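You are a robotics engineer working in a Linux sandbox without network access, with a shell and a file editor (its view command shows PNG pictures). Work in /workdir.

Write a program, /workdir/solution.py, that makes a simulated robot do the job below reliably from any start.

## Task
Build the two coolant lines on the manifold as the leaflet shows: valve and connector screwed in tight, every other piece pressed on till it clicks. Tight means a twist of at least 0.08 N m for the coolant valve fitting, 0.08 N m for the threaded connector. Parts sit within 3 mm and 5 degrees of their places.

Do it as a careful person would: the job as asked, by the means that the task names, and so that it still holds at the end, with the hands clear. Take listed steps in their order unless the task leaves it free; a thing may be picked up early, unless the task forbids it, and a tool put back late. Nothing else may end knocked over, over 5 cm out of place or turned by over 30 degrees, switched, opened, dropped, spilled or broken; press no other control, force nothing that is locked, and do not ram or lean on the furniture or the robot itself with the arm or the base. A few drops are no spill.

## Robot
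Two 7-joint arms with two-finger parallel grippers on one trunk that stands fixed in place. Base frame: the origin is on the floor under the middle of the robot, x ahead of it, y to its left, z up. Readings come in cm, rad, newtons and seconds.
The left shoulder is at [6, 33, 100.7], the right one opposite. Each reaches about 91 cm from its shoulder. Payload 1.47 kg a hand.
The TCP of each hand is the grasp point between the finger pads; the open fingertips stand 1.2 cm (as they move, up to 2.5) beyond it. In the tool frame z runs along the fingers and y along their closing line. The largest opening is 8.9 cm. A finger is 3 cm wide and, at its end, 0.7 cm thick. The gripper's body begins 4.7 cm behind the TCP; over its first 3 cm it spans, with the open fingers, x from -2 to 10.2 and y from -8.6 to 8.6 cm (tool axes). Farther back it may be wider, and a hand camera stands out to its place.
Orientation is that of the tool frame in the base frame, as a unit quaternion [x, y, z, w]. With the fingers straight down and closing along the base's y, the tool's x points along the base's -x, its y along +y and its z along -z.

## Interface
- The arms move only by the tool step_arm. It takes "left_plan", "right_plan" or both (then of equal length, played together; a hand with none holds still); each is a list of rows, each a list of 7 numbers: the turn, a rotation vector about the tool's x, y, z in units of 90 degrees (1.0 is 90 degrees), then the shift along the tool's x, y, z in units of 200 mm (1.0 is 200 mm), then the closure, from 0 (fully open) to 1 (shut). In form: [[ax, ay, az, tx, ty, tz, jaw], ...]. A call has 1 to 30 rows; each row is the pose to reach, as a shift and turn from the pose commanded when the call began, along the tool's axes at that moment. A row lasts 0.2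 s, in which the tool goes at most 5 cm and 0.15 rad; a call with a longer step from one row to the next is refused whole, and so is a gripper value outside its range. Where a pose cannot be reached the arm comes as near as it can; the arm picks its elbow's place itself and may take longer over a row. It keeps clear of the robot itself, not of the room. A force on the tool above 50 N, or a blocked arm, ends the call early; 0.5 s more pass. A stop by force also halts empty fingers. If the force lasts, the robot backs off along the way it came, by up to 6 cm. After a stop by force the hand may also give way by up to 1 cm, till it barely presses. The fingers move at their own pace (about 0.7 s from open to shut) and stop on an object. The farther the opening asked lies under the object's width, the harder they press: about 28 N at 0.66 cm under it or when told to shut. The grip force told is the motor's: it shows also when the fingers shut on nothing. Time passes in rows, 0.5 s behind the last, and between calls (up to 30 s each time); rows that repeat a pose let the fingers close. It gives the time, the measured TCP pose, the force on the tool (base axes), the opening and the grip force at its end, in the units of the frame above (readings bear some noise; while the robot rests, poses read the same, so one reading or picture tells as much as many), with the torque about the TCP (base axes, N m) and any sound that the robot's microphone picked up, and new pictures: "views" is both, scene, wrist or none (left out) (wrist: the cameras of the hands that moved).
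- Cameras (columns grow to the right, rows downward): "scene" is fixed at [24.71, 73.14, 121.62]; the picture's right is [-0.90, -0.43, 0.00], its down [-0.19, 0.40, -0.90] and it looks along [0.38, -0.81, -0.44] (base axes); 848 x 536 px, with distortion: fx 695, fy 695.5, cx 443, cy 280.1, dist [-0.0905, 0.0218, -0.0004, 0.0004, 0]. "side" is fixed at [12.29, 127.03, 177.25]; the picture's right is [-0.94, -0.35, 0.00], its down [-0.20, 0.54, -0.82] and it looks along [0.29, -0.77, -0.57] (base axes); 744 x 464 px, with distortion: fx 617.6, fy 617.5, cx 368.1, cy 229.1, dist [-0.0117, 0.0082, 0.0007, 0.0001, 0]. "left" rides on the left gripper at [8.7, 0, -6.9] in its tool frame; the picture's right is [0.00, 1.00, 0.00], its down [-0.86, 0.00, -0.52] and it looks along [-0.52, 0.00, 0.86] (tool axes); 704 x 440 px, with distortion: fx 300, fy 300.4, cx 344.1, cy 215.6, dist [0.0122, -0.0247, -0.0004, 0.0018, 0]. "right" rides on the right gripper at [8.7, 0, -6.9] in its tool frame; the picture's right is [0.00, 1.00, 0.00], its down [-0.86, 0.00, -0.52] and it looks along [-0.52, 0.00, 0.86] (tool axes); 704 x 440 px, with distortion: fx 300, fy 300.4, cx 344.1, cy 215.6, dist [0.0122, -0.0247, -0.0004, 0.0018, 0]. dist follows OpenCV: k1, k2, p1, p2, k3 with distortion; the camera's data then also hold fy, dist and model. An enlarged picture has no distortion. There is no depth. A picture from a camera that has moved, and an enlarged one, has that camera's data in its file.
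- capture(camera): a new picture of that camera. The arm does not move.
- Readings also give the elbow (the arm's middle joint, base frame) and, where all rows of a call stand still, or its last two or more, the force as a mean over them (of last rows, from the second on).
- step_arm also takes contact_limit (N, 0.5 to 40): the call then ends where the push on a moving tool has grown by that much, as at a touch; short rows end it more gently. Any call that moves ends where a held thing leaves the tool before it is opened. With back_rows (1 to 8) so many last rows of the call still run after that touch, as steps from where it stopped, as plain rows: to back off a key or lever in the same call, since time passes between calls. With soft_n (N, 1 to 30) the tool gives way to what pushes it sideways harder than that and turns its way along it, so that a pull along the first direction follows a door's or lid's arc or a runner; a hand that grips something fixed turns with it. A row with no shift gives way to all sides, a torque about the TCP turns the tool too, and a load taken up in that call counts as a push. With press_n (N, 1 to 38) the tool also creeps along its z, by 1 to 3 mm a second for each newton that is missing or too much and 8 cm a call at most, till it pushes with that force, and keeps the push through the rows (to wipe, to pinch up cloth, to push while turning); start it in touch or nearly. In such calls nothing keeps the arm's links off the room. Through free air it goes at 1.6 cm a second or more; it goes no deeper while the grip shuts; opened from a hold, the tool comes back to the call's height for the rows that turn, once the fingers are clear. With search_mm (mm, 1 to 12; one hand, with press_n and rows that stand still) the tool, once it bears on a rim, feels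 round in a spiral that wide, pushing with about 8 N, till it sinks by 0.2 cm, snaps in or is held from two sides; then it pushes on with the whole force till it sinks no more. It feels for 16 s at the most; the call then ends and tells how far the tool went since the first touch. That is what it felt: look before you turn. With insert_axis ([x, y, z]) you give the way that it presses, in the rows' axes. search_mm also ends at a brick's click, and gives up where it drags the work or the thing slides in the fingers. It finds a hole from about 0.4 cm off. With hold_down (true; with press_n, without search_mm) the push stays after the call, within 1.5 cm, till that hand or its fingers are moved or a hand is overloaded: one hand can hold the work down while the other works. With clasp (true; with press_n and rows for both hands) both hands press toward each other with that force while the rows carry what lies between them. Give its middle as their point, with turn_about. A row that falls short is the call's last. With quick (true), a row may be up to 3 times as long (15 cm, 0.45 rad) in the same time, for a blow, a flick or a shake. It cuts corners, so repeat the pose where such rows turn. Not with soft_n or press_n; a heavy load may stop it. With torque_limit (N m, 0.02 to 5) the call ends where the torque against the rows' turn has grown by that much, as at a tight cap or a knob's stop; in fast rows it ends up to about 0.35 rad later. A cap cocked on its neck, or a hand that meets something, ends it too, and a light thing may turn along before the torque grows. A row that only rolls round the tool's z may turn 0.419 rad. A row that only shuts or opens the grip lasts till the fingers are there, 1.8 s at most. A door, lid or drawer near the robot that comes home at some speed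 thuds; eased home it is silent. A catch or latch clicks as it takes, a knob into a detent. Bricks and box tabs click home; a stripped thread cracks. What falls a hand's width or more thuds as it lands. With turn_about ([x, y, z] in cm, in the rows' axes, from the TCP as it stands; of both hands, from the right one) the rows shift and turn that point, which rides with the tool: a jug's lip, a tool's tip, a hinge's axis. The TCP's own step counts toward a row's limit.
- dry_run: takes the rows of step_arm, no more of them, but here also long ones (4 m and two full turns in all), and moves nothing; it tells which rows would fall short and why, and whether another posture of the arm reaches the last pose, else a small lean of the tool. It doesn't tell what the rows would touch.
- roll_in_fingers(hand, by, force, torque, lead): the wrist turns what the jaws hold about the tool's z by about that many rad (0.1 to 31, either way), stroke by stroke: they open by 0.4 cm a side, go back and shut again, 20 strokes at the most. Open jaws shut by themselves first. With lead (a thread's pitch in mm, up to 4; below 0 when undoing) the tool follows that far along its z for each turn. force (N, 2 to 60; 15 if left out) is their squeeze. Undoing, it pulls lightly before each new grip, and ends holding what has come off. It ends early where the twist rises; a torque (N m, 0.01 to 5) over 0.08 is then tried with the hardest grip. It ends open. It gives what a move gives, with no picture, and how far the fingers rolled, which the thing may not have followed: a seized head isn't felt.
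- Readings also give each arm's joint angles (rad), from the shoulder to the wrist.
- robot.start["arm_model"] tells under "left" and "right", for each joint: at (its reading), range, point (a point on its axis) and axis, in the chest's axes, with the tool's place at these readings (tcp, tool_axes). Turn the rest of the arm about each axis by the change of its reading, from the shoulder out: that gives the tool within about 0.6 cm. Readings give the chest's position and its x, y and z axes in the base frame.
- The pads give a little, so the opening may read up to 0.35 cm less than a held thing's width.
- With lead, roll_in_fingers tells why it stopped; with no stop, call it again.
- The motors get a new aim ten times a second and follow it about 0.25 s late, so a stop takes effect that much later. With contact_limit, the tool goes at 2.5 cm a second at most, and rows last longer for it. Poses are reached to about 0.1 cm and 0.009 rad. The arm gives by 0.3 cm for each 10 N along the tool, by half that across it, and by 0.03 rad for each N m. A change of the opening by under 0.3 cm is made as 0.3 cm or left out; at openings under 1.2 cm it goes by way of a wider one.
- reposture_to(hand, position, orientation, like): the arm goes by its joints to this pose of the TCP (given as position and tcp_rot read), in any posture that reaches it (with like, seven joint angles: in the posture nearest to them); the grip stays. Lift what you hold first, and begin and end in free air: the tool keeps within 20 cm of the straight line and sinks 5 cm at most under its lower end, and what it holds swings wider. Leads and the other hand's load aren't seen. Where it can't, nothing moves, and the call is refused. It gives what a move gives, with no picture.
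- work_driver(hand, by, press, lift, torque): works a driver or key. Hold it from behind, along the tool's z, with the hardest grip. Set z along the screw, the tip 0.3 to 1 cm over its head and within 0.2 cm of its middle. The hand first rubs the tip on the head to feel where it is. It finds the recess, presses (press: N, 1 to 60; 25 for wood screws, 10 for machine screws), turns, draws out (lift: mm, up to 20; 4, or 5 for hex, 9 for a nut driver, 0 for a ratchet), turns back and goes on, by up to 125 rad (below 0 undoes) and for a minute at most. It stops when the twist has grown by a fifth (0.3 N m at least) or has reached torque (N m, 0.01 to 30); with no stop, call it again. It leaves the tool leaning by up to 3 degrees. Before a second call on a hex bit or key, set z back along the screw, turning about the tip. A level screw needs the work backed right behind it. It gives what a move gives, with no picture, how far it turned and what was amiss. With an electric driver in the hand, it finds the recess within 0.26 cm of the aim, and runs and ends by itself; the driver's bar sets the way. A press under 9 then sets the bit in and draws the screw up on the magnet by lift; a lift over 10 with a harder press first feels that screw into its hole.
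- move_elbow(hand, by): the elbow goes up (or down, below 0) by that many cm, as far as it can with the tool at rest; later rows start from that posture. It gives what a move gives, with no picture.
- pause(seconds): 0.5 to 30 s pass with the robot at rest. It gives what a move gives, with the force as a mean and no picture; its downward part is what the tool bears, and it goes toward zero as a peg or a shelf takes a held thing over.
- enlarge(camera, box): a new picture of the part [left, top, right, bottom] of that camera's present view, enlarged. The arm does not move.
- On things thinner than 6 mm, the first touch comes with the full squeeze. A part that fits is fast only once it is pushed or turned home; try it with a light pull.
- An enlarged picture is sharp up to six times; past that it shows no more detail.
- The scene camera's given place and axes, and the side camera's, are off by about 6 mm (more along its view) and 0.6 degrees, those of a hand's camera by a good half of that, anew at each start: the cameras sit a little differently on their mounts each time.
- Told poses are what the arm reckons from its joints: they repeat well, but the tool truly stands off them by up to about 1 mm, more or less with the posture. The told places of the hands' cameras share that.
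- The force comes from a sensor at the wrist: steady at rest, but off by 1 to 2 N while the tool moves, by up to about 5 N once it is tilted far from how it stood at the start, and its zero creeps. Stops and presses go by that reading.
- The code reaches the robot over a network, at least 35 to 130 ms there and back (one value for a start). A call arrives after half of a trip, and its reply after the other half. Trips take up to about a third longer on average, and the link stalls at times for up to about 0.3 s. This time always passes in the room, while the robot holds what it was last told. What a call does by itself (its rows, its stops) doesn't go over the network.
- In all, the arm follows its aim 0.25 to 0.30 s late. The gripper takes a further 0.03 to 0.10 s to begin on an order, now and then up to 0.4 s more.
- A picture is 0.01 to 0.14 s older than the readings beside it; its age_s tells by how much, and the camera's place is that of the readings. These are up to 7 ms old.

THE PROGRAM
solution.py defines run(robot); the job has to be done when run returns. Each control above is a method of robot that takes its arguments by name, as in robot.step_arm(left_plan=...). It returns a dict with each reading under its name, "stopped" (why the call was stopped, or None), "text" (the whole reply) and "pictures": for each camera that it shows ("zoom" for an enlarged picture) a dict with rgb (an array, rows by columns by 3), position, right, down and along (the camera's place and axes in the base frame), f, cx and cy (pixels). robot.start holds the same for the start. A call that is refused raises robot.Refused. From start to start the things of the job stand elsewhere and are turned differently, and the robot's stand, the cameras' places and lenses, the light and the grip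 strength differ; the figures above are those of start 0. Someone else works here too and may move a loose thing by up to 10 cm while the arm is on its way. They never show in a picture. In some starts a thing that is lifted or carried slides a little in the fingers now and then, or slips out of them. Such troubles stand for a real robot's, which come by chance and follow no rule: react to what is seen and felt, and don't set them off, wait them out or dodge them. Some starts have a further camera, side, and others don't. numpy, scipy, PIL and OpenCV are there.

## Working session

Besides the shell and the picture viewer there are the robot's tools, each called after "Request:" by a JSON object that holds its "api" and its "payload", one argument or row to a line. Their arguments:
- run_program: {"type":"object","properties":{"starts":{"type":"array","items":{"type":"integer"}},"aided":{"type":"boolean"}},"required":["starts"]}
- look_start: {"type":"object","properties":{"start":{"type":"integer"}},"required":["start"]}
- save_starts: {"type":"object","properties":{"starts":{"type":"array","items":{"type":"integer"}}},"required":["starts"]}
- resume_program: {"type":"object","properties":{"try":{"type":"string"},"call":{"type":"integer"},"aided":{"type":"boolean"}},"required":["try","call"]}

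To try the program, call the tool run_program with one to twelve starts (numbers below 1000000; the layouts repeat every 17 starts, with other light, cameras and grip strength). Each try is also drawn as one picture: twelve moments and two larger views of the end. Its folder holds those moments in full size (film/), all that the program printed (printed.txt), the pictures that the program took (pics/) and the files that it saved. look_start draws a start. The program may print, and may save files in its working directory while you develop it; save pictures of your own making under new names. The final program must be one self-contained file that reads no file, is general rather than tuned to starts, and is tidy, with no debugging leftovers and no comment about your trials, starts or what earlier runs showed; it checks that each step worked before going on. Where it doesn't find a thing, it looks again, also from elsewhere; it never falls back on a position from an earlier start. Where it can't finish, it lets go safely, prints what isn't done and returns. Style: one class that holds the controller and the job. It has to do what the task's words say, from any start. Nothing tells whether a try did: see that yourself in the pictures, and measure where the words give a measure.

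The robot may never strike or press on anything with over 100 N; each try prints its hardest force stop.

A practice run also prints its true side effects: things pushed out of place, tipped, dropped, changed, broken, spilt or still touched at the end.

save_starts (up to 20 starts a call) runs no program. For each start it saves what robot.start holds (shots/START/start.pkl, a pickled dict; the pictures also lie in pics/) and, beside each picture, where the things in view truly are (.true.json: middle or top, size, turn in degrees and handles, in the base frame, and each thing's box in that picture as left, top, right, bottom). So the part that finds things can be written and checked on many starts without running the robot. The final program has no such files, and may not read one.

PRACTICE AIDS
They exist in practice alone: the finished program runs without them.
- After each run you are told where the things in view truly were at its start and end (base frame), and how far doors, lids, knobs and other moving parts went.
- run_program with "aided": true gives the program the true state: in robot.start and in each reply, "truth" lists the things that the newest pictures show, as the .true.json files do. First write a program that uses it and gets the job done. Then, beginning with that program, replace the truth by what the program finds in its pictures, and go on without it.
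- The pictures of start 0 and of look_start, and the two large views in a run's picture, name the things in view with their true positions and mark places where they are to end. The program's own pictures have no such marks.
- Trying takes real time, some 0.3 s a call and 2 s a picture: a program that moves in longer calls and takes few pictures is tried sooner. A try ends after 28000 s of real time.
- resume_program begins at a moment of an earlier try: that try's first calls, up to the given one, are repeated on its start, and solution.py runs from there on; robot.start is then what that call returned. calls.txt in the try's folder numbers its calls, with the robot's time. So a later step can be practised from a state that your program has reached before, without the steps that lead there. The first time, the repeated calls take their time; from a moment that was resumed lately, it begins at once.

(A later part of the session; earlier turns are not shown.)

View /workdir/runs/044_start10/film.png

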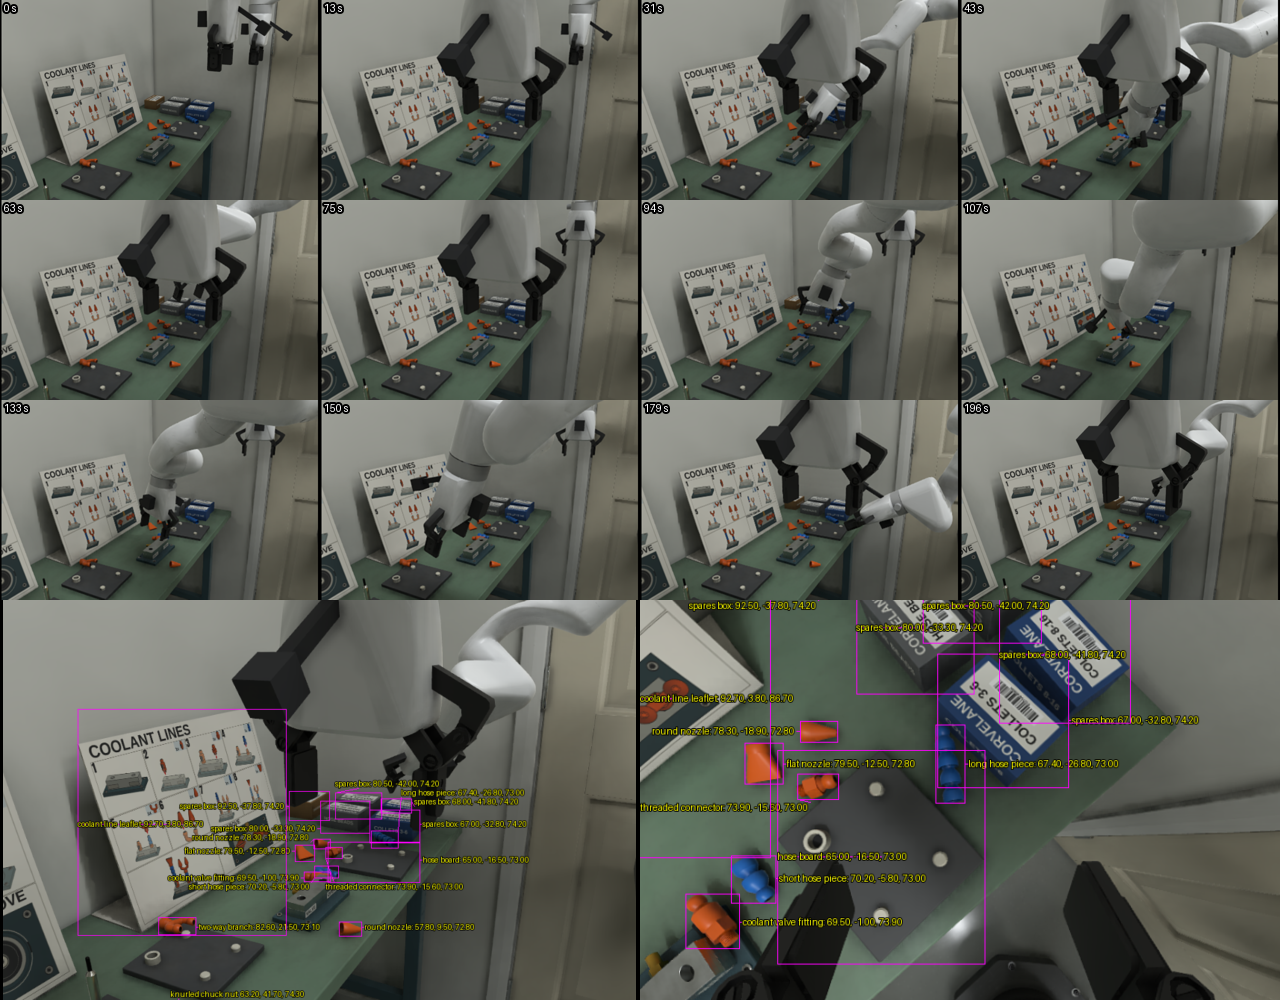

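```bash
cd /workdir && ls && wc -l src/*.py
```

```text
an.py
benches.pkl
c1.py
dbg.py
dev.py
e1.py
e10.py
e11.py
e2.py
e3.py
e4.py
e5.py
e6.py
e7.py
e8.py
e9.py
ed.py
kin0.py
kin1.py
mapv.py
mk.sh
mont.py
pics
rect.py
rs.sh
runs
sh.sh
shots
solution.py
src
src_031
src_old
st.py
start0
t1.py
t10.py
t11.py
t12.py
t13.py
t14.py
t15.py
t16.py
t17.py
t18.py
t19.py
t2.py
t20.py
t21.py
t22.py
t3.py
t4.py
t5.py
t6.py
t7.py
t8.py
t9.py
tr.py
tr.sh
tt.sh
v
xlib.py
   242 src/a_core.py
   175 src/b_view.py
    83 src/c_parts.py
   237 src/d_fit.py
   169 src/e_map.py
   120 src/f_grasp.py
   895 src/g_class.py
  1921 total
```

```bash
cd /workdir && cat src/a_core.py src/b_view.py
```

```text
"""Builds the two coolant lines on the manifold.

Lengths are in cm and poses are 4 x 4 matrices. Once the manifold is found, things are placed in the bench frame:
its origin is on the bench top under the manifold's middle, x points to the inlet (the back), y to the valve's port.
A part's frame has its origin in the middle of its foot, z toward its top and x along its wide side.
"""
from functools import lru_cache
from itertools import product
from types import SimpleNamespace

import cv2
import numpy as np
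from scipy.optimize import least_squares
from scipy.spatial import ConvexHull
from scipy.spatial.transform import Rotation

X, Y, Z = np.eye(3)
HANDS = ("left", "right")


class Record(SimpleNamespace):
    """Named values that belong together; a record equals only itself."""
    __eq__, __ne__, __hash__ = object.__eq__, object.__ne__, object.__hash__


# ---------------------------------------------------------------- geometry

def unit(v):
    v = np.asarray(v, float)
    return v / np.maximum(np.linalg.norm(v, axis=-1, keepdims=True), 1e-9)


def length(v):
    return np.linalg.norm(v, axis=-1)


def rot_y(angle):
    c, s, o = np.cos(angle), np.sin(angle), np.zeros_like(angle, float)
    return np.stack([c, o, s, o, o + 1, o, -s, o, c], -1).reshape(np.shape(angle) + (3, 3))


def rot_z(angle):
    c, s, o = np.cos(angle), np.sin(angle), np.zeros_like(angle, float)
    return np.stack([c, -s, o, s, c, o, o, o, o + 1], -1).reshape(np.shape(angle) + (3, 3))


def rot(vector):
    return Rotation.from_rotvec(vector).as_matrix()


def rot_vector(matrix):
    return Rotation.from_matrix(matrix).as_rotvec()


def yaw_of(frame):
    return np.arctan2(frame[1, 0], frame[0, 0])


def pose(turn=np.eye(3), place=(0, 0, 0)):
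    turn, place = np.asarray(turn, float), np.asarray(place, float)
    out = np.zeros(np.broadcast_shapes(turn.shape[:-2], place.shape[:-1]) + (4, 4))
    out[..., :3, :3], out[..., :3, 3], out[..., 3, 3] = turn, place, 1
    return out


def shifted(frame, shift):
    return pose(frame[..., :3, :3], frame[..., :3, 3] + shift)


def turned(frame, turn, pivot):
    return pose(turn @ frame[:3, :3], pivot + turn @ (frame[:3, 3] - pivot))


def inverse(frame):
    return np.linalg.inv(frame)


def carry(frame, points):
    """Points given in a frame (or in each of a stack of frames), in the frame's parent."""
    points = np.asarray(points, float)
    origin = frame[..., :3, 3] if points.ndim == 1 else frame[..., None, :3, 3]
    return points @ np.swapaxes(frame[..., :3, :3], -1, -2) + origin


def angle_between(a, b):
    return np.arccos(np.clip((unit(a) * unit(b)).sum(-1), -1, 1))


def box_points(low, high, step):
    """Points on the faces of a box."""
    ticks = [np.linspace(a, b, int(np.ceil((b - a) / step)) + 1) for a, b in zip(low, high)]
    grid = np.stack(np.meshgrid(*ticks), -1).reshape(-1, 3)
    return grid[(np.isclose(grid, low) | np.isclose(grid, high)).any(1)]


# ---------------------------------------------------------------- the arms and hands

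WIDEST = 8.9
PAD_HALF, PAD_LENGTH, PAD_THICK = 1.5, 4.0, 0.7
CAMERA = pose(np.array([[0, 1, 0], [-0.856, 0, -0.517], [-0.517, 0, 0.856]]).T, (8.7, 0, -6.9))
TOOL_DOWN = np.diag([1.0, -1.0, -1.0])
ARM_RADIUS = 6.5
HAND_BALLS = np.array([(0, 0, -10), (5, 0, -8), (0, 0, -2)])
PLATFORM_FRONT, PLATFORM_TOP = 22.0, 75.0


def fingertip(opening):
    """How far the fingertips stand beyond the TCP."""
    return float(np.interp(opening, [0, 3.2, 4.4, 5.5, 7.2, 8.9], [2.45, 2.45, 2.33, 2.15, 1.77, 1.2]))


@lru_cache(maxsize=None)
def hand_points(opening):
    """Points on the fingers and on the rest of the hand, in the tool frame."""
    side, tip = opening / 2, fingertip(opening)
    finger = np.vstack([box_points((-PAD_HALF, side, tip - PAD_LENGTH), (PAD_HALF, side + PAD_THICK, tip), 0.5),
                        box_points((-0.9, side + 0.9, tip - PAD_LENGTH), (0.9, side + 1.25, tip - 0.9), 0.6)])
    joints = [(side + 0.3, -4.7), (side + 0.3, tip - 4.5), (side + 1.5, tip - 4.4), (side + 4.8, tip - 6.8),
              (side + 4.4, tip - 9)]
    link = np.array([(x, y, z) for a, b in zip(joints, joints[1:]) for y, z in np.linspace(a, b, 4)
                     for x in (-1.2, 0, 1.2)])
    body = np.vstack([link, link * [1, -1, 1], box_points((-2.4, -5.2, -8), (2.4, 5.2, -4.7), 1.7),
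                      box_points((-3.7, -5.2, -15), (3.7, 5.2, -9), 2.1), box_points((-5.8, -2, -12), (-3, 2, -8.2), 2),
                      box_points((7.2, -1.6, -10.1), (11, 1.6, -6.3), 1.9), np.linspace((4, 0, -12), (7, 0, -9.5), 3)])
    return np.vstack([finger, finger * [1, -1, 1]]), body


def arm_geometry(start, hand):
    """The arm's links, found by turning the told joints back to zero."""
    model, chest = start["arm_model"][hand], pose(np.array(start["chest axes"]).T, start["chest position"])
    frame, points, axes = chest, [], []
    for reading, point, axis in zip(model["at"], np.array(model["point"]), unit(model["axis"])):
        points.append(carry(frame, point))
        axes.append(frame[:3, :3] @ axis)
        frame = frame @ turned(pose(), rot(-reading * axis), point)
    tool = frame @ pose(np.array(model["tool_axes"]).T, model["tcp"])
    upper, fore = (points[3] - points[0]) * [1, 0, 1], (points[5] - points[3]) * [1, 0, 1]
    return Record(shoulder=points[0], upper=upper, fore=fore, last=(tool[:3, 3] - points[5]) * [1, 0, 1],
                  sign=np.sign([axis[2 - i % 2] for i, axis in enumerate(axes)]), tool=np.round(tool[:3, :3]),
                  straight=np.arctan2(upper[0], upper[2]) - np.arctan2(fore[0], fore[2]),
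                  limits=np.array(model["range"]).T)


def forward(arm, joints):
    """The tool's pose and the centres of balls that cover the arm (the elbow first), for each set of joints."""
    q = np.moveaxis(np.asarray(joints, float) * arm.sign, -1, 0)
    upper = rot_z(q[0]) @ rot_y(q[1]) @ rot_z(q[2])
    fore = upper @ rot_y(q[3])
    last = fore @ rot_z(q[4]) @ rot_y(q[5])
    elbow = arm.shoulder + upper @ arm.upper
    wrist = elbow + fore @ arm.fore
    balls = [elbow] + [elbow + fore @ (arm.fore * [1, 1, share]) for share in (0.2, 0.45, 0.7, 0.85, 1)]
    balls += [wrist + last @ (arm.last * [1, 1, share]) for share in (0, 0.25)]
    return pose(last @ rot_z(q[6]) @ arm.tool, wrist + last @ arm.last), np.stack(balls, -2)


def postures(arm, tool):
    """Joint sets that put the tool at a pose, in closed form for a range of angles of the last joint."""
    q7 = np.linspace(-2.9, 2.9, 117)
    last = tool[:3, :3] @ arm.tool.T @ rot_z(-q7)
    span = tool[:3, 3] - last @ arm.last - arm.shoulder
    a, b = length(arm.upper), length(arm.fore)
    cosine = (length(span) ** 2 - a * a - b * b) / (2 * a * b)
    q4 = arm.straight + np.arccos(np.clip(cosine, -1, 1))
    folded = arm.upper + rot_y(q4) @ arm.fore
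    slant, span = np.arctan2(folded[:, 0], folded[:, 2]), unit(span)
    along = (last[:, :, 1] * span).sum(1)
    across = unit(last[:, :, 1] - along[:, None] * span)
    swivel = -along / np.tan(q4 - slant) / np.sqrt(np.maximum(1 - along ** 2, 1e-9))
    ok = (abs(cosine) < 0.96) & (abs(swivel) < 1)
    q7, last, q4, slant, span, across, swivel = (v[ok] for v in (q7, last, q4, slant, span, across, swivel[:, None]))
    found = []
    for side, flip in product((1, -1), (1, -1)):
        normal = swivel * across + side * np.sqrt(1 - swivel ** 2) * np.cross(span, across)
        upper = np.stack([normal, np.cross(span, normal), span], -1) @ rot_y(-slant)
        wrist = np.swapaxes(upper @ rot_y(q4), 1, 2) @ last
        found.append(np.stack([np.arctan2(flip * upper[:, 1, 2], flip * upper[:, 0, 2]),
                               flip * np.arccos(np.clip(upper[:, 2, 2], -1, 1)),
                               np.arctan2(flip * upper[:, 2, 1], -flip * upper[:, 2, 0]), q4,
                               np.arctan2(-wrist[:, 0, 1], wrist[:, 1, 1]),
                               np.arctan2(-wrist[:, 2, 0], wrist[:, 2, 2]), q7], -1))
    joints = np.concatenate(found) * arm.sign
    return joints[((joints > arm.limits[0] + 0.14) & (joints < arm.limits[1] - 0.14)).all(1) & (abs(joints[:, 2]) < 0.7)]


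def strain(arm, joints):
    """How awkward postures are: twisted, near a joint's end, stretched out or with too many axes in line."""
    room = np.minimum(joints - arm.limits[0], arm.limits[1] - joints)
    bend = joints[..., 3] * arm.sign[3] - arm.straight
    return (5 * (np.maximum(0, 0.6 - room) ** 2).sum(-1) + 8 * np.maximum(0, 0.75 - bend) ** 2
            + joints ** 2 @ [0, 0, 0.5, 0, 0.3, 0, 0.04] + 1.5 * np.exp(-(joints[..., 1] ** 2 + joints[..., 5] ** 2) / 0.25))


def steer(arm, joints, tools, rounds=8):
    """Joint sets near the given ones that come as near to the tool poses as they can."""
    joints = np.array(joints, float)
    for _ in range(rounds):
        now = forward(arm, joints[:, None] + np.vstack([np.zeros(7), 1e-4 * np.eye(7)]))[0]
        turn = tools[:, None, :3, :3] @ np.swapaxes(now[..., :3, :3], -1, -2)
        miss = np.concatenate([(tools[:, None, :3, 3] - now[..., :3, 3]) / 15,
                               rot_vector(turn.reshape(-1, 3, 3)).reshape(-1, 8, 3)], -1)
        slope = (miss[:, :1] - miss[:, 1:]) / 1e-4
        step = (slope @ np.linalg.solve(np.swapaxes(slope, 1, 2) @ slope + 0.004 * np.eye(6), miss[:, 0, :, None]))[..., 0]
        joints += step * 0.25 / np.maximum(0.25, abs(step).max(1, keepdims=True))
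        joints = np.clip(joints, arm.limits[0] + 0.1, arm.limits[1] - 0.1)
        joints[:, 3] = arm.sign[3] * np.maximum(joints[:, 3] * arm.sign[3], arm.straight + 0.25)
    return joints


def homing(arm, joints, goal, places, shares):
    """The postures on a way toward a goal posture, with the TCP at these places as these shares of it are done.

    An arm that is led by its tool moves its joints as little as it can, so it ends with its elbow elsewhere. Each
    turn of the tool is chosen from the posture that the arm then has, so that the wrist bends the goal's way.
    """
    way = [joints]
    for place, before, share in zip(places[1:], shares, shares[1:]):
        wish = way[-1] + (goal - way[-1]) * (share - before) / max(1 - before, 1e-6)
        wish[:4] = steer(arm, wish[None], pose(forward(arm, wish)[0][:3, :3], place)[None], 2)[0, :4]
        turn = rot_vector(forward(arm, goal)[0][:3, :3] @ forward(arm, wish)[0][:3, :3].T)
        tool = pose(rot(turn * np.clip(3 * share - 2, 0, 1) ** 2) @ forward(arm, wish)[0][:3, :3], place)
        way.append(steer(arm, way[-1][None], tool[None], 3)[0])
    way.append(steer(arm, way[-1][None], forward(arm, goal)[0][None])[0])
    return np.array(way)


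def apart(a, b):
    """The distance and the angle between poses."""
    cosine = ((a[..., :3, :3] * b[..., :3, :3]).sum((-1, -2)) - 1) / 2
    return length((a - b)[..., :3, 3]), np.arccos(np.clip(cosine, -1, 1))


def in_strides(arm, way):
    """A way of postures taken anew, so that the tool goes in even strides of at most 2.5 cm and 0.11 rad."""
    way = np.vstack([np.linspace(a, b, 4, endpoint=False) for a, b in zip(way, way[1:])] + [way[-1]])
    tools = forward(arm, way)[0]
    distance, angle = apart(tools[:-1], tools[1:])
    effort = np.cumsum([0, *np.max([distance / 2.5, angle / 0.11, abs(np.diff(way, axis=0)).max(1) / 0.15], 0) + 1e-6])
    at = np.linspace(0, effort[-1], int(effort[-1]) + 2)
    return np.stack([np.interp(at, effort, column) for column in way.T], -1)


# ---------------------------------------------------------------- pictures

def white_of(rgb):
    """The camera's colour cast and brightness, from the grey of floor and walls and the green of the bench."""
    pixels = cv2.GaussianBlur(rgb.astype(np.float32), (0, 0), 1.5)[::4, ::4].reshape(-1, 3)
    pixels, white = pixels[pixels.mean(1) > 50], np.ones(3)
    for tolerance in (0.25, 0.12, 0.06, 0.06):
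        seen = pixels / white
        grey = pixels[np.ptp(seen, axis=1) < tolerance * seen.mean(1)]
        white = np.median(grey / grey.mean(1, keepdims=True), 0) if len(grey) else white
    seen = pixels / white
    bench = seen[is_bench(seen), 1]
    return white * np.median(bench if len(bench) else seen[:, 1]) / 100


def is_bench(rgb):
    r, g, b = np.moveaxis(rgb, -1, 0)
    return (g > 1.075 * r) & (g > 1.055 * b) & (g < 1.4 * r)


def is_teal(rgb):
    r, g, b = np.moveaxis(rgb, -1, 0)
    return (b > 1.2 * r) & (g > 1.1 * r) & (b > g) & (b < 1.35 * g)


def is_grey(rgb, darkest, lightest):
    light = rgb.mean(-1)
    return (np.ptp(rgb, axis=-1) < 0.1 * light + 3) & (light > darkest) & (light < lightest) & ~is_bench(rgb)


def project(view, points):
    seen = carry(view.to_camera, points)
    return view.centre + view.focal * seen[..., :2] / np.maximum(seen[..., 2:], 0.5)


def rays(view, pixels):
    """The directions in which pixels look, with a depth of one."""
    flat = (np.asarray(pixels, float) - view.centre) / view.focal
    return np.concatenate([flat, np.ones_like(flat[..., :1])], -1) @ view.to_camera[:3, :3]


def on_level(view, pixels, height):
    ray = rays(view, pixels)
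    return view.eye + ray * (height - view.eye[2]) / np.minimum(ray[..., 2:], -1e-3)


def sample(view, image, points):
    """An image's values where a grid of points appears in it; zero outside."""
    at = project(view, points).astype(np.float32)
    return cv2.remap(np.asarray(image, np.float32), at[..., 0], at[..., 1], cv2.INTER_LINEAR)


def mounted(view, mount):
    """Sets a view's camera from its told pose and the mount's error: a turn, a shift and a zoom."""
    camera = view.told @ pose(rot(mount[:3]), mount[3:6])
    view.eye, view.to_camera, view.focal = camera[:3, 3], inverse(camera), view.told_focal * (1 + mount[6])
    return view


def make_view(picture, white, mount, opening, bench):
    rgb, focal, centre = picture["rgb"], picture["f"], np.array([picture["cx"], picture["cy"]])
    if "dist" in picture:
        lens = np.array([[focal, 0, centre[0]], [0, focal, centre[1]], [0, 0, 1]])
        rgb = cv2.undistort(rgb, lens, np.array(picture["dist"], float))
    axes = rot(rot_vector(np.array([picture["right"], picture["down"], picture["along"]]).T))
    view = mounted(Record(rgb=(rgb / white).astype(np.float32), told=inverse(bench) @ pose(axes, picture["position"]),
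                          told_focal=focal, centre=centre, paints={}), mount)
    view.soft = cv2.GaussianBlur(view.rgb, (0, 0), 0.9)
    hidden = np.zeros(rgb.shape[:2], np.uint8)
    side, tip = opening / 2, fingertip(opening)
    for sign in (1, -1):
        for low, high in (((-1.8, side - 0.25, tip - 4.5), (1.8, side + 1.5, tip + 0.3)),
                          ((-1.8, side - 0.25, -5), (1.8, side + 3.5, tip - 3.7))):
            corners = carry(view.told @ inverse(CAMERA), np.array(list(product(*zip(low, high)))) * [1, sign, 1])
            cv2.fillConvexPoly(hidden, cv2.convexHull(project(view, corners).astype(np.int32)), 1)
    view.open = hidden == 0
    return view


# ---------------------------------------------------------------- the manifold

BASE_HALF, BASE_TOP = (3.5, 7.0), 1.2
BLOCK_HALF, BLOCK_TOP = (1.7, 5.5), 3.6
INLET_REACH = 3.9
PORTS, PORT_RADIUS = np.array([(0, 3.6, BLOCK_TOP), (0, -3.6, BLOCK_TOP)]), 0.68
SCREWS = np.array([(x, y, 1.25) for x in (-2.7, 2.7) for y in (-6.1, 6.1)])


def find_manifold(views, near=None):
    """The bench frame that best shows a steel block on a teal base on the green bench, and how well it does.

    With a frame given as near, that one is only made more exact.
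    """
    def outline(half, height):
        points = box_points((-half[0], -half[1], -9), (half[0], half[1], 9), 1.5)
        return points[points[:, 2] == 0] + height * Z

    marks = [box_points((-1.3, -5.1, BLOCK_TOP), (1.3, 5.1, BLOCK_TOP), 1.5), outline((3.0, 6.6), BASE_TOP),
             outline((4.4, 7.9), 0)]
    maps = [[cv2.GaussianBlur((mask & view.open).astype(np.float32), (0, 0), 1)
             for mask in (is_grey(view.soft, 85, 300), is_teal(view.soft), is_bench(view.soft))] for view in views]

    def best_of(frames):
        score = 1.0
        for i, points in enumerate(marks):
            points = carry(frames, points)
            score = score * (sum(sample(view, images[i], points).mean(1) for view, images in zip(views, maps))
                             / (sum(sample(view, view.open, points).mean(1) for view in views) + 0.3)) ** (1 / 3)
        return score.max(), frames[score.argmax()]

    found = [] if near is None else [best_of(near[None])]
    for view, (steel, teal, _) in zip(views, maps if near is None else ()):
        spots = np.argwhere((steel[::3, ::3] > 0.8) & (cv2.blur(teal, (41, 41))[::3, ::3] > 0.12))[:, ::-1] * 3
        spots = spots[::len(spots) // 200 + 1]
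        for height in np.arange(61, 90, 4.0) if len(spots) else ():
            places = on_level(view, spots, height + BLOCK_TOP) - BLOCK_TOP * Z
            headings = np.arctan2(places[:, 1], places[:, 0]) + np.radians(np.arange(-80, 81, 10))[:, None]
            found.append(best_of(pose(rot_z(headings), places).reshape(-1, 4, 4)))
    if not found:
        return None, 0.0
    score, best = max(found, key=lambda entry: entry[0])
    steps = np.array(list(product(range(-2, 3), range(-2, 3), range(-2, 3), (-1, 0, 1))))
    for size in (1.6, 0.8, 0.4, 0.2):
        score, best = best_of(pose(rot_z(0.07 * size * steps[:, 3]) @ best[:3, :3], best[:3, 3] + size * steps[:, :3]))
    return best, score


def find_marks(view, bench, reach):
    """The manifold's screws and ports in a view, as pairs of a bench-frame point and a pixel."""
    step = 0.035
    ticks = step * np.arange(-int((reach + 0.9) / step), int((reach + 0.9) / step) + 1)
    patch = np.stack(np.meshgrid(ticks, ticks, [0.0]), -1)[:, :, 0]
    radius = np.hypot(*np.meshgrid(*[step * np.arange(-24, 25)] * 2))
    screw = np.interp(radius, [0.19, 0.25, 0.42, 0.48], [-0.5, 1, 1, 0])[7:-7, 7:-7].astype(np.float32)
    rim = np.exp(-((radius - PORT_RADIUS) / 0.05) ** 2).astype(np.float32)
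    marks = []
    for point in np.vstack([SCREWS, PORTS]):
        grid = carry(bench, point + patch)
        image = sample(view, view.rgb.mean(-1), grid)
        if point[2] == BLOCK_TOP:
            image = cv2.GaussianBlur(image, (0, 0), 0.8)
            image = np.minimum(np.hypot(*np.gradient(image)), 4).astype(np.float32)
        template = rim if point[2] == BLOCK_TOP else screw
        match = cv2.matchTemplate(image, template, cv2.TM_CCOEFF_NORMED)
        _, best, _, (column, row) = cv2.minMaxLoc(match)
        place = grid[row + len(template) // 2, column + len(template) // 2]
        if best > (0.4 if point[2] == BLOCK_TOP else 0.72) and sample(view, view.open, place[None, None])[0, 0] > 0.9:
            marks.append((point, project(view, place)))
    return marks


def calibrate(views, bench):
    """The bench frame and the error of the camera's mount that agree with all views, and how many marks do."""
    def unpack(values):
        return bench @ pose(rot_z(values[3]), values[:3]), values[4:]

    def misses(values, marks):
        frame, mount = unpack(values)
        out = []
        for view, seen in zip(views, marks):
            mounted(view, mount)
            for point, pixel in seen:
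                point = carry(frame, point)
                out.append((project(view, point) - pixel) * length(point - view.eye) / view.focal)
        return np.concatenate([*out, mount * [3, 3, 3, 0.1, 0.1, 0.1, 5]])

    values = np.zeros(11)
    for reach in (1.4, 0.4):
        marks = [find_marks(view, unpack(values)[0], reach) for view in views]
        for scale in (0.3, 0.05):
            values = least_squares(misses, values, args=(marks,), loss="cauchy", f_scale=scale, x_scale="jac").x
        left = length(misses(values, marks)[:-7].reshape(-1, 2))
    return *unpack(values), int((left < 0.12).sum())
```

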